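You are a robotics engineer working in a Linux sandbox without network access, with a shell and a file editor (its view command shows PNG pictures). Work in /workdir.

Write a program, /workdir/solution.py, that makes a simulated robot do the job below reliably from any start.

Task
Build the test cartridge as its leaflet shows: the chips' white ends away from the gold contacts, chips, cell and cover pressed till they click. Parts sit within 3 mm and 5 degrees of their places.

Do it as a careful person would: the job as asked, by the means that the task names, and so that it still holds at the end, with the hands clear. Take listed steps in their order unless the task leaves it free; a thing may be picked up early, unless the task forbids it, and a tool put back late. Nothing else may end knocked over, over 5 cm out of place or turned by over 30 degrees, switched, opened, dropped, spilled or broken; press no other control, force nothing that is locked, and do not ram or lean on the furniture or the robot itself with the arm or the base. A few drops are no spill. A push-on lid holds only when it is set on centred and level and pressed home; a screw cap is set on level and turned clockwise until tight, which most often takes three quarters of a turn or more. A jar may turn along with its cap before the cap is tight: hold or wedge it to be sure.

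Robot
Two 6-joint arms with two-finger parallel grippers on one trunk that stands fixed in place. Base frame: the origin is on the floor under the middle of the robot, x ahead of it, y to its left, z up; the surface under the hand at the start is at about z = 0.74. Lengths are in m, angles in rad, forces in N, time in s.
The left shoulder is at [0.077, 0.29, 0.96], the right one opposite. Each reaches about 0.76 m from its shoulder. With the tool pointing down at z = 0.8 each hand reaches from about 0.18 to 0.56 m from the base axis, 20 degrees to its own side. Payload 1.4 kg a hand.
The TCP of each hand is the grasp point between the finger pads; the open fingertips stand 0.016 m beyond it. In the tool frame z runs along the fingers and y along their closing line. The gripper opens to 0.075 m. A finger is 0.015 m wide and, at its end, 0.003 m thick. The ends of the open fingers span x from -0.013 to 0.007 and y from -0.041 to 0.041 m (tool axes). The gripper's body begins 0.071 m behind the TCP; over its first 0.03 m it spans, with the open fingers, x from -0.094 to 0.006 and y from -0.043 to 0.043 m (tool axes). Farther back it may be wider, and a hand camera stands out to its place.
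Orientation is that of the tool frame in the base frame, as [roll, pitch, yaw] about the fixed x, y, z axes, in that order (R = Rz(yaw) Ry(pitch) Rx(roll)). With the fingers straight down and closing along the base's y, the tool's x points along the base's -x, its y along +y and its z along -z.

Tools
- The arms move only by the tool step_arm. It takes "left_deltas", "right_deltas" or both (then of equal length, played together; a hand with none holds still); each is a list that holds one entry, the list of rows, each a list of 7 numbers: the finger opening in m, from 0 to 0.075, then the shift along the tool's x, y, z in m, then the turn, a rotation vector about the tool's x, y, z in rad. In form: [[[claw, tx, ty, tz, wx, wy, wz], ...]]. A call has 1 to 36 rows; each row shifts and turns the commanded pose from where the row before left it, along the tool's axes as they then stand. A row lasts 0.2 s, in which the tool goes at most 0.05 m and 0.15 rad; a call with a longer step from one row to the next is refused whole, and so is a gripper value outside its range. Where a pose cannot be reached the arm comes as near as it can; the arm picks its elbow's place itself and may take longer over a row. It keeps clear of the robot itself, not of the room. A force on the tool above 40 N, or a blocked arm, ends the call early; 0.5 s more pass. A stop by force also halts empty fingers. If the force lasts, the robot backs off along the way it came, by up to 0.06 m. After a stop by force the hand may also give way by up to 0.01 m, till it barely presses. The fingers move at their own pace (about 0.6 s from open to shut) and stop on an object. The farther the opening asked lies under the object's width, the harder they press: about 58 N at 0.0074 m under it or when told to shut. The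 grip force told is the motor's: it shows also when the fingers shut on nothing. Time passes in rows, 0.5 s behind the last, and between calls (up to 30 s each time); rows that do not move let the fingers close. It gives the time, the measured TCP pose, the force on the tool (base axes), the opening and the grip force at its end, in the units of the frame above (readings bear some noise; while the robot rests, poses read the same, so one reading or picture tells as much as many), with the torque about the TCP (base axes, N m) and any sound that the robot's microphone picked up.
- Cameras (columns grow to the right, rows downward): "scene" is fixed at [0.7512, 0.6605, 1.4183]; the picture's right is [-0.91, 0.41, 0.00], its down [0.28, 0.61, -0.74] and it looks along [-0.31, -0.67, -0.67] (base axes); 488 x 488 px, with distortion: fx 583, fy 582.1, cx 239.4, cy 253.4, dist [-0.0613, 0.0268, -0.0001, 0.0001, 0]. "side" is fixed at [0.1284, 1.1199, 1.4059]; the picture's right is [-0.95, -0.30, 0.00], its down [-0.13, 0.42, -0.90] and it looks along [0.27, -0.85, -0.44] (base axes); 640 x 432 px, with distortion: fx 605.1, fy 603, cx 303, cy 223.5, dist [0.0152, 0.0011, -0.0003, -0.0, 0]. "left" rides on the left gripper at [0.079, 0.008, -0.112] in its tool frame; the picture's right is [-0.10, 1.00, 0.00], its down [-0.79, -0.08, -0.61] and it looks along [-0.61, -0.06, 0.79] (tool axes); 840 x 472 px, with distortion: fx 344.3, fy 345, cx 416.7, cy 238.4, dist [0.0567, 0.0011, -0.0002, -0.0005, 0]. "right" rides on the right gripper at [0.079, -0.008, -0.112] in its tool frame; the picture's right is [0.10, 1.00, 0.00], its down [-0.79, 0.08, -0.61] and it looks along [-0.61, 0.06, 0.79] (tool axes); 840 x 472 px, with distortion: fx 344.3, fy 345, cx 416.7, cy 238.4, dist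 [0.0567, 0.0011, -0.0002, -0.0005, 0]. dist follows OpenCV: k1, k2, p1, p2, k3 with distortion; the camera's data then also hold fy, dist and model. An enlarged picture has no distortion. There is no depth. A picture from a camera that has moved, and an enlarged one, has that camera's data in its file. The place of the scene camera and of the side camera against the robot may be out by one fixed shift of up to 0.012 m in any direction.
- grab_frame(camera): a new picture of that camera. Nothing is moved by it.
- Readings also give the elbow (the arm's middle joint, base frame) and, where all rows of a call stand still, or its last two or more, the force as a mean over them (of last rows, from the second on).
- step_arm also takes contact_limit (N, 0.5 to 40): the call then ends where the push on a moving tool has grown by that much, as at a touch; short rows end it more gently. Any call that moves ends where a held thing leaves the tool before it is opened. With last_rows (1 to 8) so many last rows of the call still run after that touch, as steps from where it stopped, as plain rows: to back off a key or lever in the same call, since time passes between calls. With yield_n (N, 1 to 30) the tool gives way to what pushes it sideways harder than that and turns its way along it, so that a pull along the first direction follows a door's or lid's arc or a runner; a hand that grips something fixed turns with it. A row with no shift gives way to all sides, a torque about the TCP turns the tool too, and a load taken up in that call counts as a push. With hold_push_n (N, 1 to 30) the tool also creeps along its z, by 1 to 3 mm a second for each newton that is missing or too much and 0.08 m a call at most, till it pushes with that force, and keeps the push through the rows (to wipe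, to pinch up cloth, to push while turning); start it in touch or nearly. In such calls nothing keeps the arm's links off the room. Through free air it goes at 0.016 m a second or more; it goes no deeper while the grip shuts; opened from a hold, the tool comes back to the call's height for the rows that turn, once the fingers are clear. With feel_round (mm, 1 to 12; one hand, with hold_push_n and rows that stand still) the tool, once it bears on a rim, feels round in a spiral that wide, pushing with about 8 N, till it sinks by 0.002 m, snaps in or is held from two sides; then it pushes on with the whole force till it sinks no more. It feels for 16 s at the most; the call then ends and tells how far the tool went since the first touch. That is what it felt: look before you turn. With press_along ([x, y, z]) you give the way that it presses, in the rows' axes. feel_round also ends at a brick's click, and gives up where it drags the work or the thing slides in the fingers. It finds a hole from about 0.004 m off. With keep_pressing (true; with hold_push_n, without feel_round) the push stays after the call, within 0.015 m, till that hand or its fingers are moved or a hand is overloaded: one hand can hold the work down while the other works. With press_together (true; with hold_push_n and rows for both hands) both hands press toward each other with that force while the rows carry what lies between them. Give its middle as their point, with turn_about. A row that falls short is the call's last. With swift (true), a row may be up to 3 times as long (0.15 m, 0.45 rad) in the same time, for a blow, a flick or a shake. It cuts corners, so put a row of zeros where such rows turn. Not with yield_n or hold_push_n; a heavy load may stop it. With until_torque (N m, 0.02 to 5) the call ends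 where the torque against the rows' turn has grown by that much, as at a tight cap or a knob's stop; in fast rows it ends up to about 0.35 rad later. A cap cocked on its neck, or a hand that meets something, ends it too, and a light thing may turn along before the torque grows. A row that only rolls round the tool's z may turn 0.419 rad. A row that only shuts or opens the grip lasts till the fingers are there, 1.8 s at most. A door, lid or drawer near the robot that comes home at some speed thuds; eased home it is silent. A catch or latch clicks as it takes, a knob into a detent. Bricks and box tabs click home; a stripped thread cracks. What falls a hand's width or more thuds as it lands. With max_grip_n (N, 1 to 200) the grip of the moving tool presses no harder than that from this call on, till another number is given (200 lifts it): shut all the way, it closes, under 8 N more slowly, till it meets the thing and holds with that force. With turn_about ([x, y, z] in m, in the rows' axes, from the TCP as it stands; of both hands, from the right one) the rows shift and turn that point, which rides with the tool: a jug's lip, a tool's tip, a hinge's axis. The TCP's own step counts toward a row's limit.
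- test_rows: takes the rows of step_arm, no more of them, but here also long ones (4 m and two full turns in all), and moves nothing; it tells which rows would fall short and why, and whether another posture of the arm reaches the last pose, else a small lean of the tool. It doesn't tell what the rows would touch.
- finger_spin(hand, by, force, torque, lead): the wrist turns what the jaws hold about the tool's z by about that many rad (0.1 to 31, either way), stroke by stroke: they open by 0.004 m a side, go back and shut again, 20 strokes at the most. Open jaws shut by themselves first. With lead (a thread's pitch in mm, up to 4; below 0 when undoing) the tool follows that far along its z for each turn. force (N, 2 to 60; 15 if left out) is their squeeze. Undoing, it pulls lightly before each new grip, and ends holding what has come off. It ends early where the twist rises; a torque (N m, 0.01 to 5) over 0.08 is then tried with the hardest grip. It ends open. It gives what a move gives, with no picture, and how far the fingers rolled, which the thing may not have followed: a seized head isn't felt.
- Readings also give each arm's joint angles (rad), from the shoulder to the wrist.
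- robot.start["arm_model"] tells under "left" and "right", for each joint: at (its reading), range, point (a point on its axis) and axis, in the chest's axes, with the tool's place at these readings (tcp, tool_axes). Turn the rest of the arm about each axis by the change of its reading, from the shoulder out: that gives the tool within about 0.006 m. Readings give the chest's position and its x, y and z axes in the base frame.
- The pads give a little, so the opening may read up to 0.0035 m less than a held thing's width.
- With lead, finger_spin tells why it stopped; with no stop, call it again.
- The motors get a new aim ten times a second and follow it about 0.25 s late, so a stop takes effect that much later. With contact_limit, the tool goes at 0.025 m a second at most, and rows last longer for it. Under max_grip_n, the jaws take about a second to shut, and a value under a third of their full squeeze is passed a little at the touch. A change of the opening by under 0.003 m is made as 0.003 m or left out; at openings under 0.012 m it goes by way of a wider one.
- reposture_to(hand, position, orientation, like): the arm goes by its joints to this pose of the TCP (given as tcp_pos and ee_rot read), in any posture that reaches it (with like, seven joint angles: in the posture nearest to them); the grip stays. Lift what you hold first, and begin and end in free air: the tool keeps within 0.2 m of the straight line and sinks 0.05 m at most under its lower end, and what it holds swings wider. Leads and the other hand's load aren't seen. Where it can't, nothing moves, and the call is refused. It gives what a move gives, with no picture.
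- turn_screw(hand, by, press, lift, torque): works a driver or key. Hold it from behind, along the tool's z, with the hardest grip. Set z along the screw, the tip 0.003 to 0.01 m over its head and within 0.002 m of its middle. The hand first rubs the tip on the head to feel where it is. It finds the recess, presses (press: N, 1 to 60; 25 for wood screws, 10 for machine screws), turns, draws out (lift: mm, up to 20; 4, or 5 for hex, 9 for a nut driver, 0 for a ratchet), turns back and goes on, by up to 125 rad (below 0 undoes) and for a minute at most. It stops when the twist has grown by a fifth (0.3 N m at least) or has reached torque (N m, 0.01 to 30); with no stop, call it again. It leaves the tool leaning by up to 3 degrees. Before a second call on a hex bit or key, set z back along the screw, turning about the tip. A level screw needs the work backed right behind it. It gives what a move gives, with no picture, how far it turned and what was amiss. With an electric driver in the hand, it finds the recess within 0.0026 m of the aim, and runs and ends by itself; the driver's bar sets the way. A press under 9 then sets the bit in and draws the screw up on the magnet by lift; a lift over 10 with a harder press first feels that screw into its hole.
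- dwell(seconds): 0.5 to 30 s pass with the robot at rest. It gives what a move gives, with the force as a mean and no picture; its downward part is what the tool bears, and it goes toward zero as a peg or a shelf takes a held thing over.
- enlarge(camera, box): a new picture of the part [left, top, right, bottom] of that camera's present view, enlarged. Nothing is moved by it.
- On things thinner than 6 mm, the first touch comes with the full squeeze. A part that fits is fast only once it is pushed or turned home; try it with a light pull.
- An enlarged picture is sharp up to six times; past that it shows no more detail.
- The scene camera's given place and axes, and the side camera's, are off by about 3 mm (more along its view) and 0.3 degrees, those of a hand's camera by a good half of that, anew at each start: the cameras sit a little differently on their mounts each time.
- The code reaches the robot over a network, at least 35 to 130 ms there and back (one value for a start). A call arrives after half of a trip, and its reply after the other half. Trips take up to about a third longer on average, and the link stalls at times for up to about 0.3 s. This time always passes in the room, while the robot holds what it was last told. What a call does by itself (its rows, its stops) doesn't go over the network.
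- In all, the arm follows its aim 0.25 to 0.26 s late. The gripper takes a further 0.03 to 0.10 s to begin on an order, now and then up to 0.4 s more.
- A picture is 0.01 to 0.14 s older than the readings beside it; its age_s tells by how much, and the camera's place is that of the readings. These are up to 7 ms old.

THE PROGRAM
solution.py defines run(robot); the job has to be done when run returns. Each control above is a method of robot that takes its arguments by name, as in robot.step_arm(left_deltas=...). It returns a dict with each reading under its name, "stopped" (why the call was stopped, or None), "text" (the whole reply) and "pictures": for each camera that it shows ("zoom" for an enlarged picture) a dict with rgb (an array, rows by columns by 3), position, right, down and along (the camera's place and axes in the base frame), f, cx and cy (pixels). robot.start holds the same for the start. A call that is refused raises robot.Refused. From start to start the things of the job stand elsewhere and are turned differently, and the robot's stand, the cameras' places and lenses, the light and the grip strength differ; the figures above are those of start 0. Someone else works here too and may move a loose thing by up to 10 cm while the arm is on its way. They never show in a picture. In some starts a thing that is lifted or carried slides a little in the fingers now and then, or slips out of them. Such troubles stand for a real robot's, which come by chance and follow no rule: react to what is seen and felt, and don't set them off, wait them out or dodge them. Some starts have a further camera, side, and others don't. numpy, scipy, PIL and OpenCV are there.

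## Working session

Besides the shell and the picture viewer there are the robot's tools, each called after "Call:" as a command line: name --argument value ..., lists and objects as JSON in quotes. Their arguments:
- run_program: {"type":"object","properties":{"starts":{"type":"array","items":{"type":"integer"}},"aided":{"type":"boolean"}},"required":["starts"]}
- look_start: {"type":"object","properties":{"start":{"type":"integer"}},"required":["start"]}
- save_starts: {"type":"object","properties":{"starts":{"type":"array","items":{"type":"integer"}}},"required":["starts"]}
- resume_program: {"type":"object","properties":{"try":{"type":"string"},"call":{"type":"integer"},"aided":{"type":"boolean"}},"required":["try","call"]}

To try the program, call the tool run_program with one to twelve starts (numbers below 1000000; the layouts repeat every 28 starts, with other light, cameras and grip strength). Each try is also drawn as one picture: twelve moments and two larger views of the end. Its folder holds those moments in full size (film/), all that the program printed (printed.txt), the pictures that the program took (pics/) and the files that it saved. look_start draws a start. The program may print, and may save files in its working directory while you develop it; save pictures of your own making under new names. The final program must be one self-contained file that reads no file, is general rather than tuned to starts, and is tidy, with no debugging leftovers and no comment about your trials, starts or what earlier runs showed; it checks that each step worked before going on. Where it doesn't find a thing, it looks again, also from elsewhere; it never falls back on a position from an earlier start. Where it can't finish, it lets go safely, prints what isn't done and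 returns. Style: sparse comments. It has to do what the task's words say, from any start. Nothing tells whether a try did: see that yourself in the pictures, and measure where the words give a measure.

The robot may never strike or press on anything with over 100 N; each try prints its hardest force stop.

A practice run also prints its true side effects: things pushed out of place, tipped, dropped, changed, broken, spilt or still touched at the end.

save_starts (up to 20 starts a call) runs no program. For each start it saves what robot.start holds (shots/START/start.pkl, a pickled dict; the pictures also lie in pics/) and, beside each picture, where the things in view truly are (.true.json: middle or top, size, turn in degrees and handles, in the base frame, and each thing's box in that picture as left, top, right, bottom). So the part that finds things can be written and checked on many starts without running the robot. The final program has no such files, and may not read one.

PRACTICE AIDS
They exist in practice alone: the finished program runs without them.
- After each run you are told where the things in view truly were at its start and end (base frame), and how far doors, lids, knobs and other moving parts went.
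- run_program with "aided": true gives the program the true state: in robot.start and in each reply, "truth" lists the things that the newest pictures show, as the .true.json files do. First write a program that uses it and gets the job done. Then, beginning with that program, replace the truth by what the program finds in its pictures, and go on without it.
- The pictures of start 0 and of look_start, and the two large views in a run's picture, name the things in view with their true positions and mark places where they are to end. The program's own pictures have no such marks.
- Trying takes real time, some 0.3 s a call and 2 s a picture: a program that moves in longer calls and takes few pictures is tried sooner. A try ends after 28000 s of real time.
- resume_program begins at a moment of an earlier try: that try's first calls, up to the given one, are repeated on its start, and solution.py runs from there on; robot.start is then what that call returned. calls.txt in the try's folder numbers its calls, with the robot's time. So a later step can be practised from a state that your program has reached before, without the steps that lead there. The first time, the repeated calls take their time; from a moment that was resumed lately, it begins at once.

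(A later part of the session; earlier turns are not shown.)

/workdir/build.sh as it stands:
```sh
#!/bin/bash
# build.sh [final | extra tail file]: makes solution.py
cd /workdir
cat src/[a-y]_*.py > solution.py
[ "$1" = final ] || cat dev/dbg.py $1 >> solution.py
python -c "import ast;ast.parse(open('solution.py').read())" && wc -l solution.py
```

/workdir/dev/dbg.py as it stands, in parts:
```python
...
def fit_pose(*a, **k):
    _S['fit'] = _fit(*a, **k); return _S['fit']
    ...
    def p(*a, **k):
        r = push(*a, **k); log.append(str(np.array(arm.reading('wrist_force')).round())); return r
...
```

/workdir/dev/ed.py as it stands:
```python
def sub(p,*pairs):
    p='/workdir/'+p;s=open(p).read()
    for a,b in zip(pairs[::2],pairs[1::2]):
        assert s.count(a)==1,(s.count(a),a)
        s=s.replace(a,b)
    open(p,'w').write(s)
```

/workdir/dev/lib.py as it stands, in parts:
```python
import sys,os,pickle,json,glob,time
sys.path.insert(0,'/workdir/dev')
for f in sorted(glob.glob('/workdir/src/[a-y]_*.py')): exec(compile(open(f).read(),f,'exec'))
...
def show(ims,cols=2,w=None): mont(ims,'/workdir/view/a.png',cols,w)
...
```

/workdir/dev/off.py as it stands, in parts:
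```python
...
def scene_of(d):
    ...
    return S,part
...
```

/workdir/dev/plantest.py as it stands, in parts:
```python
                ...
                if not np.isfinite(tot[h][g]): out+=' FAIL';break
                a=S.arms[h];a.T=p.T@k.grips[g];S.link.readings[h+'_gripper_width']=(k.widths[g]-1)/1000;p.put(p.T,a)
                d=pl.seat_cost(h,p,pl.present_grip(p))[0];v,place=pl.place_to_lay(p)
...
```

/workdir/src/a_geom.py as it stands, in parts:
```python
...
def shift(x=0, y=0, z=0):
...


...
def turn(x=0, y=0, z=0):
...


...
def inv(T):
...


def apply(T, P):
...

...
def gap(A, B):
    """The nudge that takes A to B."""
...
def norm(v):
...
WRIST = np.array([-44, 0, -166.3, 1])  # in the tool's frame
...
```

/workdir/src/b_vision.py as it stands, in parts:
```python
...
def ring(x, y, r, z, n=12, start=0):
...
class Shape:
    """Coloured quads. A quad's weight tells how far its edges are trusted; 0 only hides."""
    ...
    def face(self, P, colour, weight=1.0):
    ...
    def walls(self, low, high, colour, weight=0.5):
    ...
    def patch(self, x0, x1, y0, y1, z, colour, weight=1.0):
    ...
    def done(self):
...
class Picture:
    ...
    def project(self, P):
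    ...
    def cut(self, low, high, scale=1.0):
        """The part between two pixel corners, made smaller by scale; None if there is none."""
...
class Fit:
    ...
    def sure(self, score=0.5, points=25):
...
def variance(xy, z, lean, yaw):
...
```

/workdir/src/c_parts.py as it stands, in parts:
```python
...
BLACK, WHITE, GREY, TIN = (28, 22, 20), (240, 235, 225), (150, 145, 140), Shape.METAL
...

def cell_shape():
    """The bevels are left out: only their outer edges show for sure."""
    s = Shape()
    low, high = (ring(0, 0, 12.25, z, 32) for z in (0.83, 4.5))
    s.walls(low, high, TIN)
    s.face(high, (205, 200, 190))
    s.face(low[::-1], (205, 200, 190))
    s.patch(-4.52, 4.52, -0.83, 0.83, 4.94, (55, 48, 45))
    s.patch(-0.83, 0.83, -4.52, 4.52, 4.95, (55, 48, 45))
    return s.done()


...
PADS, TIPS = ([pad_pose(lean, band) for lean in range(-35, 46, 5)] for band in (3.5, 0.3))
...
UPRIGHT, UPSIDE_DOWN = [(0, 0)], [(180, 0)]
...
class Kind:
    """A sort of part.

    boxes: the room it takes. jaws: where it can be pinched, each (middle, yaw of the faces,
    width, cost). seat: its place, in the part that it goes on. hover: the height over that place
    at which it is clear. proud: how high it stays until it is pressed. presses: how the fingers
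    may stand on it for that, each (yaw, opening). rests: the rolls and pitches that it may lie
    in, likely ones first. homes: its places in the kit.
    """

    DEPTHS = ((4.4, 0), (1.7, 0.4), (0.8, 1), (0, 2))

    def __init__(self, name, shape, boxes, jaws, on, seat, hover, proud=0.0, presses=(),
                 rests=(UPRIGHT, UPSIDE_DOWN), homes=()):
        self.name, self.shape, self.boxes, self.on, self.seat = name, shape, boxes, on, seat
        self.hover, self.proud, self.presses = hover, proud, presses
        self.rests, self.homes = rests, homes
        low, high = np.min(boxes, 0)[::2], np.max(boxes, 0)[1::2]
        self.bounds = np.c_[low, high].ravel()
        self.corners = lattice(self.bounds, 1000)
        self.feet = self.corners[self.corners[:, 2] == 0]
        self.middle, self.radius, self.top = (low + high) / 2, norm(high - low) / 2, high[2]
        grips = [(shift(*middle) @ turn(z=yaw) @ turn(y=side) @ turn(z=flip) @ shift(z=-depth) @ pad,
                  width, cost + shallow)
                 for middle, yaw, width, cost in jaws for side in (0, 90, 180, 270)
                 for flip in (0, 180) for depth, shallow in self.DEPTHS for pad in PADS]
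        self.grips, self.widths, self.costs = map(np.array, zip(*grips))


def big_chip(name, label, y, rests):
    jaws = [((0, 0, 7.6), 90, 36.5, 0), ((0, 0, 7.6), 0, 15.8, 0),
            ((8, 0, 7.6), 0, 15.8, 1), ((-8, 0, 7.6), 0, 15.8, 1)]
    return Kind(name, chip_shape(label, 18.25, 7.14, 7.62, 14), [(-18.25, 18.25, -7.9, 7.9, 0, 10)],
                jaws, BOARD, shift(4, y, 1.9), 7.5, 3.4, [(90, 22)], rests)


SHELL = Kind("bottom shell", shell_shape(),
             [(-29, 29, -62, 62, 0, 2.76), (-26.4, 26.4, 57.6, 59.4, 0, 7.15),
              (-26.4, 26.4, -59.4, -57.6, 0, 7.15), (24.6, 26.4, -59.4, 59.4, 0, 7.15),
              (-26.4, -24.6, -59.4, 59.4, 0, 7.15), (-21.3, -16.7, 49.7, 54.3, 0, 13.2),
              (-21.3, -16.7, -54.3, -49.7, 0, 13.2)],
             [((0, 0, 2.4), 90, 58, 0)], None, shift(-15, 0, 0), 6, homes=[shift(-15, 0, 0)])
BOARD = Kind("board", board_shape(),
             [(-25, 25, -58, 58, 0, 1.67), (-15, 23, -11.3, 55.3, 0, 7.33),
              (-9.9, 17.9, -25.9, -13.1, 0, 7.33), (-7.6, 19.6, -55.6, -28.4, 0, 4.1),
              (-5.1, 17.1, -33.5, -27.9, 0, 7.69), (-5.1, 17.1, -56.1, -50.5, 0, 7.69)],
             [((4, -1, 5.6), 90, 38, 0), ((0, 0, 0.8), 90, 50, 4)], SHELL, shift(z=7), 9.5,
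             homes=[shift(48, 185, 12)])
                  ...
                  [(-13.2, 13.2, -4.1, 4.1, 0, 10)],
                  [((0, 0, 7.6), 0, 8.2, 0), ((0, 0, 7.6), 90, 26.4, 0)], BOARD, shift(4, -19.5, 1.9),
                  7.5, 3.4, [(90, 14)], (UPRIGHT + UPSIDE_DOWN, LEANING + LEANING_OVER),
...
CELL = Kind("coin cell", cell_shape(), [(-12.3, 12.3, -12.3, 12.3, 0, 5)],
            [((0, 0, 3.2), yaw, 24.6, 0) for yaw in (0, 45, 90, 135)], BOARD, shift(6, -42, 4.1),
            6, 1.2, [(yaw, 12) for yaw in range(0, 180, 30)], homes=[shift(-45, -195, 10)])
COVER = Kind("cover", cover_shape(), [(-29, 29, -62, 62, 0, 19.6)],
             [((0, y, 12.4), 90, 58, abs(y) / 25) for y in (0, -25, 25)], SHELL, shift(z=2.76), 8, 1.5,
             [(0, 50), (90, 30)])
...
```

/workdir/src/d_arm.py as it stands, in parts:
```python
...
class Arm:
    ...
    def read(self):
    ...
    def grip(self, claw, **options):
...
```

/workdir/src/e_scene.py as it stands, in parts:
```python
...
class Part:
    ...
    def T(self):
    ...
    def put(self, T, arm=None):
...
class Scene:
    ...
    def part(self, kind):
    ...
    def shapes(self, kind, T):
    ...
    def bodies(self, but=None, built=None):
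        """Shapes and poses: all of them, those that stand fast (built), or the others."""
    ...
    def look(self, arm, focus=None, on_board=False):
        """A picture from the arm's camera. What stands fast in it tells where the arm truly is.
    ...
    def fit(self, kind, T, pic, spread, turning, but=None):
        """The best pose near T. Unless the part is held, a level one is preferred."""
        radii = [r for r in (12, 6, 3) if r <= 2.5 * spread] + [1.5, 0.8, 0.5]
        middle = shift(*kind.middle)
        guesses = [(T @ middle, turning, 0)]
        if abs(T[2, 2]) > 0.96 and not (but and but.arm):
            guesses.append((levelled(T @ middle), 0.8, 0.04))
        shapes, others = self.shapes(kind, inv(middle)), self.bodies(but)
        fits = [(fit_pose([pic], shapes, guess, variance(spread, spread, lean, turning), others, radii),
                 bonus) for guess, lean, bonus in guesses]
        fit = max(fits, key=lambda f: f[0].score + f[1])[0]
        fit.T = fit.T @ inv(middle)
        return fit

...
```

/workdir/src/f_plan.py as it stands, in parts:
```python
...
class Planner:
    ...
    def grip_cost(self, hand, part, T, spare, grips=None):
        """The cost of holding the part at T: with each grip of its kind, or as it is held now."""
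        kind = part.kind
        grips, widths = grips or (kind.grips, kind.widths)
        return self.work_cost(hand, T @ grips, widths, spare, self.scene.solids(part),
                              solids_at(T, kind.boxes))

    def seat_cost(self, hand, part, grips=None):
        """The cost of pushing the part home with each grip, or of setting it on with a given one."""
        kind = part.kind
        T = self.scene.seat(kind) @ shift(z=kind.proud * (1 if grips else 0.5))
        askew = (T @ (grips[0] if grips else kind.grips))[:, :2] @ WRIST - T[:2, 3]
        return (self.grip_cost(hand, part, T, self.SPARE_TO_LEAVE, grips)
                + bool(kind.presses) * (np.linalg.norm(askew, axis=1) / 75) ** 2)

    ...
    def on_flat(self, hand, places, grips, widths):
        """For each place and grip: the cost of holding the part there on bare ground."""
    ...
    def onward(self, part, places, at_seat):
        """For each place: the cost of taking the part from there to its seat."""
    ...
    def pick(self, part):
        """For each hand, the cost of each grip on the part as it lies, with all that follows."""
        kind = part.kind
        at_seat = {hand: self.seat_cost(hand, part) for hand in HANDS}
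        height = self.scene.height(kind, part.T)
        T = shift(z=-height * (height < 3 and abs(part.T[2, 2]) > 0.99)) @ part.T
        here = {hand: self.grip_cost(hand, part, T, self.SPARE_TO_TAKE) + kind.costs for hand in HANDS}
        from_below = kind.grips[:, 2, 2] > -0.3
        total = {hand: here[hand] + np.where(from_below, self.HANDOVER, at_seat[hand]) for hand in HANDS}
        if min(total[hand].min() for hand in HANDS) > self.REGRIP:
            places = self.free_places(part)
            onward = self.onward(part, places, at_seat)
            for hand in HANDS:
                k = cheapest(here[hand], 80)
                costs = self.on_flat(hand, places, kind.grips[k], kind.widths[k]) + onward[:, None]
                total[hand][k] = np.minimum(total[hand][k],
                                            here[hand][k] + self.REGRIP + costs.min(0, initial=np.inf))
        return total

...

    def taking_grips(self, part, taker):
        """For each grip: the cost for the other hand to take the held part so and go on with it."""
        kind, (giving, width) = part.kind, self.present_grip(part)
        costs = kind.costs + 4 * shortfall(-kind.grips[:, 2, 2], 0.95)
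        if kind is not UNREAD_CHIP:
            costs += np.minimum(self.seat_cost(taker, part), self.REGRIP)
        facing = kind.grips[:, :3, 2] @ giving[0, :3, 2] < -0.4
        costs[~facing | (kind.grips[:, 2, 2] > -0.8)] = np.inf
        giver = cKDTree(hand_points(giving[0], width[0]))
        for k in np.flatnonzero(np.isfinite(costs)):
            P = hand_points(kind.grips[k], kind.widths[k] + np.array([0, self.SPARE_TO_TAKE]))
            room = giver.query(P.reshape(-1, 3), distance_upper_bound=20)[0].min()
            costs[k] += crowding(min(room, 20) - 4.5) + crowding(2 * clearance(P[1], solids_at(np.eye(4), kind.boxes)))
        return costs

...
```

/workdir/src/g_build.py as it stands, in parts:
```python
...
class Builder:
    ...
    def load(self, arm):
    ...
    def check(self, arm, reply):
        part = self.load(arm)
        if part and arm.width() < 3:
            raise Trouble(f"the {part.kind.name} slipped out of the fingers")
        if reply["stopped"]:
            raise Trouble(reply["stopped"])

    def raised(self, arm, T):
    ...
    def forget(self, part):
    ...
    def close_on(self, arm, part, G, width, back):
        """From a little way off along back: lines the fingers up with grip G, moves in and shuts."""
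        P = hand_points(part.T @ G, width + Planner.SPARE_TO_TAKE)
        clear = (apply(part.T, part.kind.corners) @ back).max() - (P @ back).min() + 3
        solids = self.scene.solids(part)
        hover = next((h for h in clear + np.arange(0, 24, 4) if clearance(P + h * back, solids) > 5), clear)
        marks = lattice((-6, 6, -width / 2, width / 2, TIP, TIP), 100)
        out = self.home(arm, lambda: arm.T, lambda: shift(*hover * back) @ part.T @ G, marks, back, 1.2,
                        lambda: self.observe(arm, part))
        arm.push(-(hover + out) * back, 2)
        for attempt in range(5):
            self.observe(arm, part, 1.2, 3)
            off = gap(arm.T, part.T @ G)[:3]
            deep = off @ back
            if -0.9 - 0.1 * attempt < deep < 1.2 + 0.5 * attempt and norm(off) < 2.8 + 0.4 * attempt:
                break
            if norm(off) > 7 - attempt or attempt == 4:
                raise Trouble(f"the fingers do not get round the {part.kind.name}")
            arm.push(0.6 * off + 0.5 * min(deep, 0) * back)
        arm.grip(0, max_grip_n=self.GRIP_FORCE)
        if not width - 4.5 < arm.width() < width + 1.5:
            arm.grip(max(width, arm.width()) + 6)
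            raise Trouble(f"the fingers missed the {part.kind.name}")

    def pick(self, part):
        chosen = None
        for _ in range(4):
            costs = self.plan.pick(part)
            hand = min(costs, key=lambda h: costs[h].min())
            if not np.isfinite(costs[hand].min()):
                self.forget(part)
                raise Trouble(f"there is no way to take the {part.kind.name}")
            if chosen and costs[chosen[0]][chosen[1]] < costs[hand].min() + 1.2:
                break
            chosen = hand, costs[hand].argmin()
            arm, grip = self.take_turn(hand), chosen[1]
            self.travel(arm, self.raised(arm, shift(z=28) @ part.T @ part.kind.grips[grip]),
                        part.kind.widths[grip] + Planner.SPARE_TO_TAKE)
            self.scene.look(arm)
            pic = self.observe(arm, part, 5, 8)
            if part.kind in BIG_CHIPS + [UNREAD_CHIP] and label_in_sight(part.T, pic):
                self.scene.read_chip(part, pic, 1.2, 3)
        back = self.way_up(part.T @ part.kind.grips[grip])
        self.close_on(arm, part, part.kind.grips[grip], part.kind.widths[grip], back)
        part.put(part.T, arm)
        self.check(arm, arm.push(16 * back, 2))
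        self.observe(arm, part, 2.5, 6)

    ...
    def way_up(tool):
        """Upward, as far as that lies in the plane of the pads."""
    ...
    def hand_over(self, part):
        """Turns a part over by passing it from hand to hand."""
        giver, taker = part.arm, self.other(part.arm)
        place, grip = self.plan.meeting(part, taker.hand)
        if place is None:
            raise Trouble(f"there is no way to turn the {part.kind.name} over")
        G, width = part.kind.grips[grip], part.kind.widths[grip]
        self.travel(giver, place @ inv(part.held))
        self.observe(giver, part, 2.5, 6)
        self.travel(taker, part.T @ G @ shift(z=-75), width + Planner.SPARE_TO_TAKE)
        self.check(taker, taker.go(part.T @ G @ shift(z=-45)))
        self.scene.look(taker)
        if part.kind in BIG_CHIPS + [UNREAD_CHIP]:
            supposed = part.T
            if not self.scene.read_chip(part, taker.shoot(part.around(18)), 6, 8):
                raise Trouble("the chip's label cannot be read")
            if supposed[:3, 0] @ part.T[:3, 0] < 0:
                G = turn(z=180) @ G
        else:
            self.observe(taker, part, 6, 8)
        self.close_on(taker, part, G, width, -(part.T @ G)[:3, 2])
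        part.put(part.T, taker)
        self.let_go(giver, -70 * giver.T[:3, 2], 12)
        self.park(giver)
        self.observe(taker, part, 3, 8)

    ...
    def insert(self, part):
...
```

```bash
cd /workdir && cat dev/ed.py && cat > /tmp/e1.py <<'EOF'
import sys; sys.path.insert(0,'/workdir/dev')
from ed import sub
sub('src/c_parts.py',
'''    boxes: the room it takes. jaws: where it can be pinched, each (middle, yaw of the faces,
    width, cost). seat:''','''    boxes: the room it takes. jaws: its pinches. seat:''',
'''        grips = [(shift(*middle) @ turn(z=yaw) @ turn(y=side) @ turn(z=flip) @ shift(z=-depth) @ pad,
                  width, cost + shallow)
                 for middle, yaw, width, cost in jaws for side in (0, 90, 180, 270)
                 for flip in (0, 180) for depth, shallow in self.DEPTHS for pad in PADS]
        self.grips, self.widths, self.costs = map(np.array, zip(*grips))
''','''        tools = [(turn(y=side) @ turn(z=flip) @ shift(z=-depth) @ pad, shallow)
                 for side in (0, 90, 180, 270) for flip in (0, 180)
                 for depth, shallow in self.DEPTHS for pad in PADS]
        grips = [(at @ skew @ tool, at @ tool, width, cost + shallow)
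                 for at, skew, width, cost in jaws for tool, shallow in tools]
        self.grips, self.holds, self.widths, self.costs = map(np.array, zip(*grips))


def pinch(middle, yaw, width, cost=0, skew=0, roll=0):
    """Two faces to hold. Fingers that come askew, to reach farther, turn the part as they shut."""
    extra = (abs(skew) + abs(roll) / 4) / 3
    return shift(*middle) @ turn(z=yaw), turn(z=skew) @ turn(x=roll), width + extra, cost + 0.6 * extra + abs(roll) / 4
''',
'''    jaws = [((0, 0, 7.6), 90, 36.5, 0), ((0, 0, 7.6), 0, 15.8, 0),
            ((8, 0, 7.6), 0, 15.8, 1), ((-8, 0, 7.6), 0, 15.8, 1)]
''','''    jaws = [pinch((0, 0, 7.6), 90, 36.5), *[pinch((x, 0, 7.6), 0, 15.8, abs(x) / 8) for x in (0, 8, -8)]]
''',
'[((0, 0, 2.4), 90, 58, 0)], None','[pinch((0, 0, 2.4), 90, 58)], None',
'''             [((4, -1, 5.6), 90, 38, 0), ((0, 0, 0.8), 90, 50, 4)], SHELL''',
'''             [pinch((0, 0, 0.8), 90, 50, 4),
              *[pinch((4, -1, 5.6), 90, 38, 0, skew) for skew in (0, -14, 14)]], SHELL''',
'[((0, 0, 7.6), 0, 8.2, 0), ((0, 0, 7.6), 90, 26.4, 0)], BOARD','[pinch((0, 0, 7.6), 0, 8.2), pinch((0, 0, 7.6), 90, 26.4)], BOARD',
'[((0, 0, 3.2), yaw, 24.6, 0) for yaw','[pinch((0, 0, 3.2), yaw, 24.6) for yaw',
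'''             [((0, y, 12.4), 90, 58, abs(y) / 25) for y in (0, -25, 25)], SHELL''',
'''             [pinch((0, y, 12.4), 90, 58, abs(y) / 25) for y in (0, -25, 25)]
             + [pinch((0, y, 12.4), 90, 58, 2, skew, roll)
                for y in (-42, 42) for skew in (0, -15, 15) for roll in (0, -8, 8)], SHELL''')
sub('src/f_plan.py',
'''        grips, widths = grips or (kind.grips, kind.widths)
        return''','''        grips, widths = grips or (kind.grips, kind.widths)
        return''',
'''        askew = (T @ (grips[0] if grips else kind.grips))[:, :2] @ WRIST - T[:2, 3]
''','''        grips = grips or (kind.holds, kind.widths)
        askew = (T @ grips[0])[:, :2] @ WRIST - T[:2, 3]
''',
'''                costs = self.on_flat(hand, places, kind.grips[k], kind.widths[k]) + onward[:, None]
''','''                costs = self.on_flat(hand, places, kind.holds[k], kind.widths[k]) + onward[:, None]
''')
sub('src/g_build.py',
'''        if not width - 4.5 < arm.width() < width + 1.5:''','''        if not min(width - 4.5, 0.83 * width) < arm.width() < width + 1.5:''',
'''        back = self.way_up(part.T @ part.kind.grips[grip])
        self.close_on(arm, part, part.kind.grips[grip], part.kind.widths[grip], back)
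        part.put(part.T, arm)
''','''        G = part.kind.grips[grip]
        back = self.way_up(part.T @ G)
        self.close_on(arm, part, G, part.kind.widths[grip], back)
        part.put(part.T @ G @ inv(part.kind.holds[grip]), arm)
''',
'''            part = self.load(arm)
            if part and arm.width() < 3:
                self.forget(part)
            if arm in self.parked:''','''            part = self.load(arm)
            if part:
                arm.grip(0)
                if arm.width() < 3:
                    self.forget(part)
            if arm in self.parked:''')
EOF
python /tmp/e1.py && ./build.sh && cat dev/lib.py && cd dev && sed -i 's/a.T=p.T@k.grips\[g\];S.link/a.T=p.T@k.holds[g];S.link/' plantest.py && (for n in 2 3 17 18; do python plantest.py $n & done; wait) | grep -E "cover|board"
```

```text
def sub(p,*pairs):
    p='/workdir/'+p;s=open(p).read()
    for a,b in zip(pairs[::2],pairs[1::2]):
        assert s.count(a)==1,(s.count(a),a)
        s=s.replace(a,b)
    open(p,'w').write(s)
2085 solution.py
import sys,os,pickle,json,glob,time
sys.path.insert(0,'/workdir/dev')
for f in sorted(glob.glob('/workdir/src/[a-y]_*.py')): exec(compile(open(f).read(),f,'exec'))
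from mont import mont
np.set_printoptions(precision=2,suppress=True,linewidth=170)
def readpose(s,h): return pose(Rotation.from_euler('xyz',s[h+'_ee_rot']).as_matrix(),np.array(s[h+'_tcp_pos'])*1000)
def overlay(pic,bodies,count=None,scale=1):
    d=Drawing(pic,bodies);e=d.outline(count or len(bodies),4)
    im=cv2.resize(pic.rgb[:,:,::-1],None,fx=scale,fy=scale).copy()
    for u,v in np.rint((e['uv']+.5)*scale-.5).astype(int): im[v,u]=(255,0,255)
    return im,np.clip(d.rgb[:,:,::-1],0,255).astype('u1')
def show(ims,cols=2,w=None): mont(ims,'/workdir/view/a.png',cols,w)
class Spy:
    "records every call and reply"
    def __init__(s,robot): s.robot=robot;s.start=robot.start;s.Refused=robot.Refused;s.log=[('start',{},robot.start)]
    def __getattr__(s,name):
        def call(**kw):
            r=getattr(s.robot,name)(**kw);s.log.append((name,kw,r));return r
        return call
    def note(s,tag,**kw): s.log.append(('note',dict(tag=tag,**kw),{}))
    def save(s): pickle.dump(s.log,open('log.pkl','wb'))
18 board         PICK l 5.2 w38 yaw -90 lean  34 SEAT l 1.7 w38 yaw -90 lean  34 (2.9s)
17 board         PICK l 3.3 w38 yaw -90 lean   5 SEAT l 0.0 w38 yaw -90 lean   5 (3.3s)
 2 board         PICK l 5.2 w38 yaw -90 lean  34 SEAT l 1.7 w38 yaw -90 lean  34 (3.4s)
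 3 board         PICK l 3.3 w38 yaw -90 lean  20 SEAT l 0.1 w38 yaw -90 lean  20 (3.6s)
 2 cover         PICK r 9.4 w58 yaw  78 lean  24 LAY [345 -65] -149 PICK r 0.6 w58 yaw -59 lean  20 SEAT r 0.5 w58 yaw  90 lean  20 PRESS r yaw   0 lean  20 s15 (14.2s)
17 cover         PICK r 9.7 w58 yaw  74 lean  45 SEAT r 5.5 w58 yaw  90 lean  45 PRESS l yaw   0 lean  15 s1 (5.6s)
18 cover         PICK l 8.8 w58 yaw  96 lean -30 LAY [345  40] -30 PICK r 0.6 w58 yaw  59 lean  20 SEAT r 0.5 w58 yaw  90 lean  20 PRESS r yaw   0 lean  20 s15 (10.1s)
 3 cover         PICK l 9.8 w63 yaw  99 lean -30 LAY [345  70] 150 PICK l 0.1 w58 yaw  59 lean  15 SEAT l 0.1 w58 yaw -90 lean  15 PRESS l yaw   0 lean  15 s1 (10.0s)
```

```bash
cd /workdir && cat > /tmp/e2.py <<'EOF'
import sys; sys.path.insert(0,'/workdir/dev')
from ed import sub
s=open('/workdir/src/f_plan.py').read()
a=s.index('    def taking_grips');s=s[:a]+s[a:].replace('kind.grips','kind.holds');open('/workdir/src/f_plan.py','w').write(s)
sub('src/g_build.py','G, width = part.kind.grips[grip], part.kind.widths[grip]','G, width = part.kind.holds[grip], part.kind.widths[grip]')
EOF
python /tmp/e2.py; grep -n "coin cell" runs/025_start*/log.txt | head -50; ls runs/025_start3/d26* runs/025_start3/o26*
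```

```text
runs/025_start1/log.txt:9:[ 11] FOUND coin cell [ 486.4 -179.4  761.5] yaw -0 tilt 1
runs/025_start1/log.txt:91:[231] PICK coin cell [ 486.4 -179.4  761.5] yaw -0 tilt 1 t=279 real=528
runs/025_start1/log.txt:95:[241] INSERT coin cell [ 485.3 -180.3  774.5] yaw 0 tilt 1 t=288 real=539
runs/025_start3/log.txt:9:[ 11] FOUND coin cell [ 496.6 -116.8  762. ] yaw 0 tilt 1
runs/025_start3/log.txt:93:[262] PICK coin cell [ 496.6 -116.8  762. ] yaw 0 tilt 1 t=297 real=558
runs/025_start3/log.txt:94:[266]   find coin cell True [-0.6 -0.4  0.5  0.3  0.8 -0.1] 0.50 117
runs/025_start3/log.txt:96:[268]   find coin cell False [ 0.9 -1.4 -0.7  0.2 -0.8 -1.6] 0.49 145
runs/025_start3/log.txt:97:[269]   find coin cell False [ 0.2 -1.3  0.7  0.2 -0.8 -0.6] 0.38 84
runs/025_start3/log.txt:100:[269] Trouble: the coin cell is not where it was
runs/025_start3/log.txt:103:[274] FOUND coin cell [ 497.  -117.1  760.9] yaw 0 tilt 0
runs/025_start3/log.txt:104:[274] PICK coin cell [ 497.  -117.1  760.9] yaw 0 tilt 0 t=321 real=582
runs/025_start3/log.txt:108:[286] LAY_DOWN coin cell [ 496.5 -118.8  776.7] yaw 1 tilt 3 t=332 real=599
runs/025_start3/log.txt:109:[295]   find coin cell True [ 0.9 -0.9  0.7  0.1 -0.7 -0.3] 0.59 126
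runs/025_start3/log.txt:110:[295] PICK coin cell [ 397.2 -134.9  740.7] yaw -0 tilt 1 t=341 real=613
runs/025_start3/log.txt:114:[310] INSERT coin cell [ 393.9 -134.3  755.5] yaw 0 tilt 3 t=359 real=634
runs/025_start4/log.txt:9:[ 11] FOUND coin cell [ 471.9 -174.1  761.2] yaw -0 tilt 1
runs/025_start4/log.txt:74:[205] PICK coin cell [ 471.9 -174.1  761.2] yaw -0 tilt 1 t=236 real=447
runs/025_start4/log.txt:78:[215] INSERT coin cell [ 470.4 -172.5  774.6] yaw 0 tilt 3 t=246 real=464
runs/025_start5/log.txt:8:[ 11] FOUND coin cell [ 431.7 -177.8  761.4] yaw -0 tilt 1
runs/025_start5/log.txt:79:[205] PICK coin cell [ 431.7 -177.8  761.4] yaw -0 tilt 1 t=237 real=454
runs/025_start5/log.txt:83:[215] INSERT coin cell [ 429.8 -177.2  775.4] yaw 0 tilt 2 t=247 real=468
runs/025_start7/log.txt:9:[ 11] FOUND coin cell [ 475.  -121.7  761.5] yaw -0 tilt 1
runs/025_start7/log.txt:83:[219] PICK coin cell [ 475.  -121.7  761.5] yaw -0 tilt 1 t=239 real=471
runs/025_start7/log.txt:86:[229]   find coin cell True [ 0.1  0.1  0.2 -0.1  0.1 -0.1] 0.60 185
runs/025_start7/log.txt:88:[232] INSERT coin cell [ 472.6 -123.6  775.3] yaw 0 tilt 3 t=256 real=497
runs/025_start8/log.txt:8:[ 11] FOUND coin cell [ 484.4 -175.6  761.2] yaw -0 tilt 1
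runs/025_start8/log.txt:85:[237] PICK coin cell [ 484.4 -175.6  761.2] yaw -0 tilt 1 t=272 real=514
runs/025_start8/log.txt:89:[249] INSERT coin cell [ 482.4 -175.3  775.1] yaw 1 tilt 4 t=282 real=528
runs/025_start3/d262_find.pkl
runs/025_start3/d266_find.pkl
runs/025_start3/d268_find.pkl
runs/025_start3/d269_find.pkl
runs/025_start3/o262_8.jpg
runs/025_start3/o266_9.jpg
runs/025_start3/o268_0.jpg
runs/025_start3/o269_1.jpg
runs/025_start3/o269_2.jpg
runs/025_start3/o269_3.jpg
```

```bash
cd /tmp && cat > t1.py <<'EOF'
import sys;sys.path.insert(0,'/workdir/dev')
from off import *
out=sys.stdout.write
fs=[]
for f in sorted(glob.glob('/workdir/runs/025_start*/d*_find.pkl')):
    d=pickle.load(open(f,'rb'))
    if d['name']=='coin cell': fs.append((d['result'][1],f))
fs.sort()
out(str(len(fs))+' '+str([round(s,2) for s,f in fs])+'\n')
ims=[]
for s,f in fs[:8]+fs[-4:]:
    d=load(f);p=d['pic'];uv=p.project(apply(d['result'][0],[0,0,3]));r=18*p.fx/norm(d['T'][:3,3]-p.T[:3,3]);c=p.cut(uv-r,uv+r)
    ims.append(cv2.resize(c.rgb[:,:,::-1],(300,300)))
show(ims,4,300)
EOF
rm -f /workdir/view/a.png; python t1.py
```

```text
86 [np.float64(0.38), np.float64(0.49), np.float64(0.5), np.float64(0.59), np.float64(0.6), np.float64(0.63), np.float64(0.67), np.float64(0.68), np.float64(0.69), np.float64(0.73), np.float64(0.74), np.float64(0.74), np.float64(0.79), np.float64(0.79), np.float64(0.81), np.float64(0.82), np.float64(0.82), np.float64(0.83), np.float64(0.84), np.float64(0.85), np.float64(0.85), np.float64(0.85), np.float64(0.85), np.float64(0.85), np.float64(0.85), np.float64(0.86), np.float64(0.86), np.float64(0.86), np.float64(0.86), np.float64(0.87), np.float64(0.87), np.float64(0.87), np.float64(0.88), np.float64(0.88), np.float64(0.89), np.float64(0.89), np.float64(0.89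), np.float64(0.89), np.float64(0.89), np.float64(0.89), np.float64(0.89), np.float64(0.9), np.float64(0.9), np.float64(0.9), np.float64(0.9), np.float64(0.9), np.float64(0.9), np.float64(0.9), np.float64(0.9), np.float64(0.9), np.float64(0.9), np.float64(0.91), np.float64(0.91), np.float64(0.91), np.float64(0.91), np.float64(0.91), np.float64(0.91), np.float64(0.91), np.float64(0.91), np.float64(0.91), np.float64(0.92), np.float64(0.92), np.float64(0.92), np.float64(0.92), np.float64(0.92), np.float64(0.92), np.float64(0.93), np.float64(0.93), np.float64(0.93), np.float64(0.93), np.float64(0.93), np.float64(0.93), np.float64(0.93), np.float64(0.93), np.float64(0.93), np.float64(0.94), np.float64(0.94), np.float64(0.94), np.float64(0.94), np.float64(0.94), np.float64(0.95), np.float64(0.95), np.float64(0.95), np.float64(0.95), np.float64(0.95), np.float64(0.96)]
```

View /workdir/view/a.png

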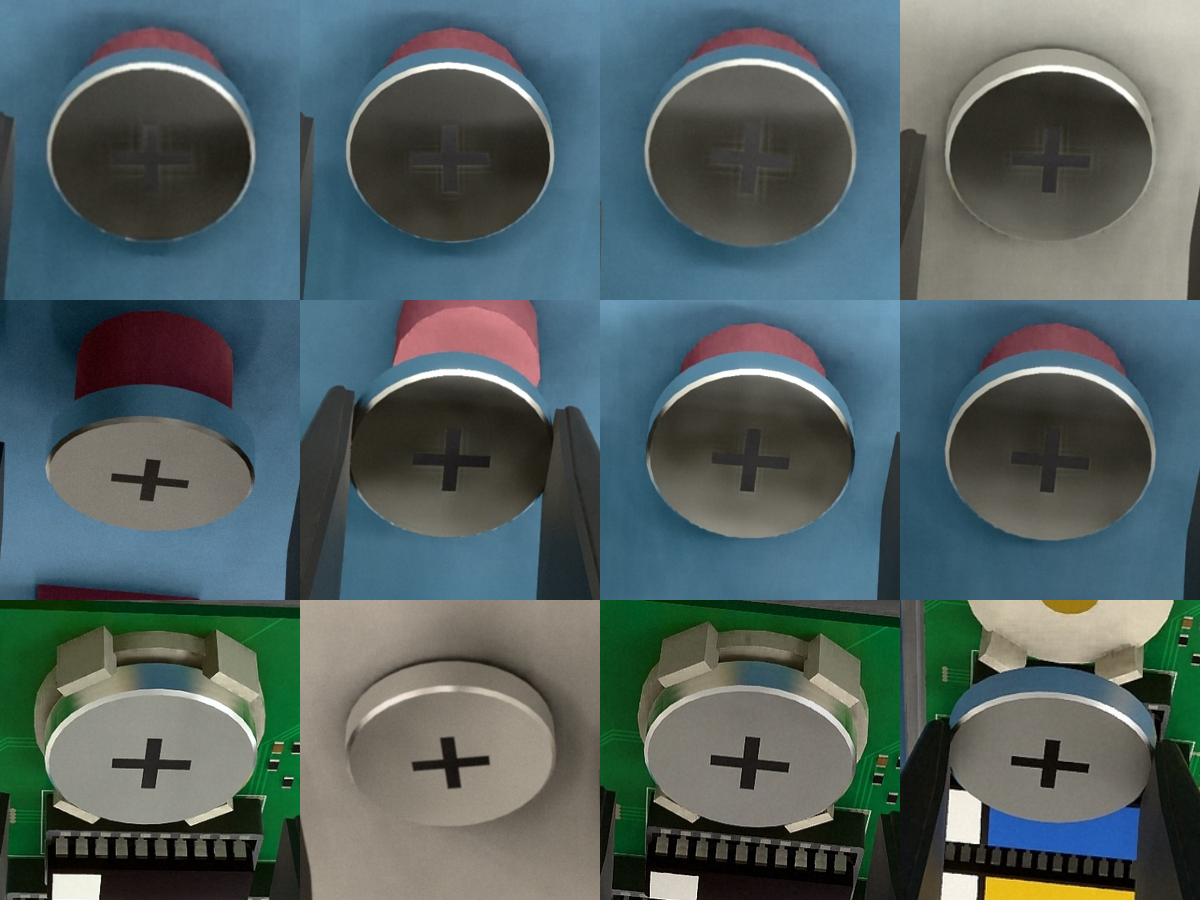

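```bash
cd /tmp && cat > t2.py <<'EOF'
import sys;sys.path.insert(0,'/workdir/dev')
from off import *
out=sys.stdout.write
fs=[]
for f in sorted(glob.glob('/workdir/runs/025_start*/d*_find.pkl')):
    d=pickle.load(open(f,'rb'))
    if d['name']=='coin cell': fs.append((d['result'][1],f))
fs.sort()
def mk(shiny,wp,bevel=False):
    s = Shape()
    low, high = (ring(0, 0, 12.25, z, 32) for z in (0.83, 4.5))
    s.walls(low, high, TIN)
    s.face(high, (205, 200, 190))
    s.face(low[::-1], (205, 200, 190))
    s.patch(-4.52, 4.52, -0.83, 0.83, 4.94, (55, 48, 45) if shiny<2 else (38,34,32),wp)
    s.patch(-0.83, 0.83, -4.52, 4.52, 4.95, (55, 48, 45) if shiny<2 else (38,34,32),wp)
    s.done()
    if shiny: s.shiny|=(s.colours==(205,200,190)).all(1)
    return s
V={'old':mk(0,1),'w.4':mk(0,.4),'sh1':mk(1,1),'sh.5':mk(1,.5),'sh2 .3':mk(2,.3),'sh2 .5':mk(2,.5)}
def job(a):
    s,f=a;d=load(f);S,part=scene_of(d);r=[]
    for n,sh in V.items():
        CELL.shape=sh;fit=S.fit(CELL,d['T'],d['pic'],d['spread'],d['turning'],part);g=gap(d['result'][0],fit.T);r.append((fit.score,norm(g[:3]),norm(g[3:5])))
    return r
from multiprocessing import Pool
R=np.array(Pool(6).map(job,fs))
for k,n in enumerate(V): out(f'{n:8s} {R[:10,k,0]} mean {R[:,k,0].mean():.2f} min {R[:,k,0].min():.2f} dpos {np.percentile(R[:,k,1],[50,90,100])} dang {np.percentile(R[:,k,2],[50,90,100])}\n')
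EOF
nproc; time python t2.py
```

```text
2
old      [0.12 0.5  0.51 0.52 0.61 0.63 0.68 0.69 0.7  0.66] mean 0.85 min 0.12 dpos [ 0.02  0.18 11.29] dang [0.02 0.07 2.25]
w.4      [0.44 0.6  0.61 0.72 0.53 0.63 0.71 0.76 0.63 0.72] mean 0.85 min 0.44 dpos [0.09 0.36 1.01] dang [0.04 0.12 0.4 ]
sh1      [0.44 0.56 0.6  0.68 0.74 0.69 0.74 0.75 0.83 0.78] mean 0.85 min 0.44 dpos [0.18 0.57 6.55] dang [0.08 0.23 0.66]
sh.5     [0.5  0.62 0.67 0.72 0.72 0.69 0.74 0.78 0.81 0.69] mean 0.84 min 0.50 dpos [0.22 0.65 6.47] dang [0.1  0.24 0.9 ]
sh2 .3   [0.15 0.59 0.63 0.7  0.72 0.68 0.74 0.77 0.82 0.78] mean 0.84 min 0.15 dpos [ 0.22  0.62 12.07] dang [0.11 0.25 0.68]
sh2 .5   [0.13 0.55 0.57 0.67 0.74 0.68 0.73 0.74 0.84 0.65] mean 0.85 min 0.13 dpos [ 0.18  0.62 11.01] dang [0.1  0.22 0.88]
real	0m46.606s
user	1m25.138s
sys	0m6.431s
```

```bash
cd /tmp && cat >> t2.py <<'EOF'
for i in np.argsort(-R[:,3,1])[:5]: out(f'{i} {fs[i]} {R[i,3]} {R[i,1]}\n')
EOF
sed -i "s/^V={.*/V={'old':mk(0,1),'w.4':mk(0,.4),'sh1':mk(1,.7),'sh.5':mk(1,.5)}/" t2.py; python t2.py
```

```text
old      [0.12 0.5  0.51 0.52 0.61 0.63 0.68 0.69 0.7  0.66] mean 0.85 min 0.12 dpos [ 0.02  0.18 11.29] dang [0.02 0.07 2.25]
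w.4      [0.44 0.6  0.61 0.72 0.53 0.63 0.71 0.76 0.63 0.72] mean 0.85 min 0.44 dpos [0.09 0.36 1.01] dang [0.04 0.12 0.4 ]
sh1      [0.47 0.59 0.64 0.7  0.73 0.68 0.74 0.76 0.82 0.78] mean 0.84 min 0.47 dpos [0.18 0.56 6.49] dang [0.1  0.23 0.74]
sh.5     [0.5  0.62 0.67 0.72 0.72 0.69 0.74 0.78 0.81 0.69] mean 0.84 min 0.50 dpos [0.22 0.65 6.47] dang [0.1  0.24 0.9 ]
3 (np.float64(0.5901790875631543), '/workdir/runs/025_start3/d295_find.pkl') [0.72 6.47 0.69] [0.72 0.48 0.05]
9 (np.float64(0.7250072803184242), '/workdir/runs/025_start3/d289_find.pkl') [0.69 4.79 0.9 ] [0.72 0.   0.04]
34 (np.float64(0.8865144817964977), '/workdir/runs/025_start5/d208_find.pkl') [0.82 1.31 0.6 ] [0.87 0.07 0.03]
50 (np.float64(0.9046066543543391), '/workdir/runs/025_start4/d208_find.pkl') [0.87 0.98 0.4 ] [0.9  0.07 0.07]
79 (np.float64(0.9442332532120351), '/workdir/runs/025_start3/d299_find.pkl') [0.84 0.94 0.06] [0.92 0.12 0.01]
```

```bash
cd /tmp && cat > t2.py <<'EOF'
import sys;sys.path.insert(0,'/workdir/dev')
from off import *
out=sys.stdout.write
fs=[]
for f in sorted(glob.glob('/workdir/runs/025_start*/d*_find.pkl')):
    d=pickle.load(open(f,'rb'))
    if d['name']=='coin cell': fs.append((d['result'][1],f))
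fs.sort();fs=fs[:24]
def mk(top,wp,r=None,bev=(215,210,200)):
    s = Shape()
    low, high = (ring(0, 0, 12.25, z, 32) for z in (0.83, 4.5))
    s.walls(low, high, TIN)
    if r:
        t=ring(0,0,r,4.92,32);s.walls(high,t,bev);s.face(t,top)
    else: s.face(high, top)
    s.face(low[::-1], top)
    s.patch(-4.52, 4.52, -0.83, 0.83, 4.94, (55, 48, 45),wp)
    s.patch(-0.83, 0.83, -4.52, 4.52, 4.95, (55, 48, 45),wp)
    return s.done()
L=(205,200,190);D=(70,64,55)
V={'w.5':mk(L,.5),'d11.6':mk(D,.5,11.6),'d11.75':mk(D,.5,11.75),'d11.9':mk(D,.5,11.9),'d':mk(D,.5)}
def job(a):
    s,f=a;d=load(f);S,part=scene_of(d);r=[]
    for n,sh in V.items():
        CELL.shape=sh;fit=S.fit(CELL,d['T'],d['pic'],d['spread'],d['turning'],part);g=gap(d['result'][0],fit.T);r.append((fit.score,norm(g[:3]),norm(g[3:5])))
    return r
from multiprocessing import Pool
R=np.array(Pool(2).map(job,fs))
for k,n in enumerate(V): out(f'{n:8s} {R[:,k,0]}\n         {R[:,k,1]}\n')
EOF
python t2.py
```

```text
w.5      [0.06 0.58 0.59 0.6  0.55 0.62 0.7  0.75 0.65 0.73 0.69 0.71 0.76 0.77 0.78 0.8  0.81 0.86 0.8  0.82 0.82 0.83 0.82 0.83]
         [11.02  0.01  0.3   6.31  0.02  0.23  0.06  0.01  0.11  0.04  0.25  0.07  0.29  0.02  0.06  0.03  0.02  0.01  0.47  0.01  0.26  0.15  0.02  0.16]
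d11.6    [0.82 0.74 0.71 0.79 0.31 0.59 0.54 0.64 0.46 0.72 0.33 0.54 0.5  0.54 0.5  0.56 0.54 0.63 0.58 0.51 0.57 0.61 0.36 0.42]
         [0.86 1.33 0.53 1.85 0.03 1.17 1.71 1.34 0.7  2.49 0.67 1.63 0.15 0.12 1.08 0.19 0.23 1.46 0.04 1.52 0.11 0.15 0.06 0.19]
d11.75   [0.86 0.82 0.76 0.83 0.33 0.66 0.59 0.7  0.53 0.77 0.35 0.62 0.56 0.56 0.57 0.55 0.58 0.68 0.63 0.6  0.65 0.68 0.39 0.47]
         [2.16 0.41 1.02 0.1  0.15 0.19 0.08 0.32 0.15 0.5  1.03 0.15 0.25 0.16 1.36 0.08 0.15 0.31 0.35 0.69 0.5  0.31 0.39 0.79]
d11.9    [0.86 0.78 0.79 0.83 0.34 0.66 0.59 0.71 0.51 0.73 0.36 0.59 0.58 0.55 0.58 0.57 0.6  0.69 0.65 0.63 0.62 0.68 0.38 0.47]
         [3.73 1.97 2.59 1.77 0.65 0.98 1.36 1.93 1.15 0.69 1.22 1.35 0.24 0.21 0.98 0.62 0.22 1.83 0.46 0.3  0.59 0.3  0.8  1.17]
d        [0.83 0.78 0.64 0.69 0.54 0.66 0.57 0.64 0.56 0.82 0.47 0.54 0.73 0.73 0.52 0.74 0.77 0.56 0.8  0.59 0.79 0.82 0.55 0.56]
         [9.62 6.78 8.47 6.58 0.21 2.06 0.37 6.51 0.21 0.11 0.83 0.24 0.19 0.35 1.03 0.48 0.04 6.61 0.61 0.47 0.58 0.28 0.46 0.65]
```

```bash
cd /workdir && cat > /tmp/e3.py <<'EOF'
import sys; sys.path.insert(0,'/workdir/dev')
from ed import sub
sub('src/c_parts.py',
'''def cell_shape():
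    """The bevels are left out: only their outer edges show for sure."""
    s = Shape()
    low, high = (ring(0, 0, 12.25, z, 32) for z in (0.83, 4.5))
    s.walls(low, high, TIN)
    s.face(high, (205, 200, 190))
    s.face(low[::-1], (205, 200, 190))
    s.patch(-4.52, 4.52, -0.83, 0.83, 4.94, (55, 48, 45))
    s.patch(-0.83, 0.83, -4.52, 4.52, 4.95, (55, 48, 45))
    return s.done()
''','''def cell_shape(dark=False):
    """Its face is dark, within a bright bevel, when it mirrors the gripper."""
    s, bright = Shape(), (205, 200, 190)
    low, high, top = (ring(0, 0, r, z, 32) for r, z in ((12.25, 0.83), (12.25, 4.5), (11.75, 4.92)))
    s.walls(low, high, TIN)
    s.face(low[::-1], bright)
    if dark:
        s.walls(high, top, bright)
        s.face(top, (70, 64, 55))
    else:
        s.face(high, bright)
    s.patch(-4.52, 4.52, -0.83, 0.83, 4.94, (55, 48, 45), 0.5 if dark else 1)
    s.patch(-0.83, 0.83, -4.52, 4.52, 4.95, (55, 48, 45), 0.5 if dark else 1)
    return s.done()
''',
'''    in, likely ones first. homes: its places in the kit.
''','''    in, likely ones first. homes: its places in the kit. guises: other ways it may look.
''',
'rests=(UPRIGHT, UPSIDE_DOWN), homes=()):','rests=(UPRIGHT, UPSIDE_DOWN), homes=(), guises=()):',
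'self.rests, self.homes = rests, homes','self.rests, self.homes, self.guises = rests, homes, guises',
'homes=[shift(-45, -195, 10)])','homes=[shift(-45, -195, 10)],\n            guises=[cell_shape(dark=True)])')
sub('src/e_scene.py',
'''        shapes, others = self.shapes(kind, inv(middle)), self.bodies(but)
        fits = [(fit_pose([pic], shapes, guess, variance(spread, spread, lean, turning), others, radii),
                 bonus) for guess, lean, bonus in guesses]
''','''        looks = [self.shapes(kind, inv(middle))] + [[(shape, inv(middle))] for shape in kind.guises]
        others = self.bodies(but)
        fits = [(fit_pose([pic], shapes, guess, variance(spread, spread, lean, turning), others, radii),
                 bonus) for guess, lean, bonus in guesses for shapes in looks]
''')
EOF
python /tmp/e3.py && ./build.sh && rm -rf runs/00* runs/01* && df -h . | tail -1
```

```text
2091 solution.py
/dev/vda        252G  5.1G   77G   7% /
```

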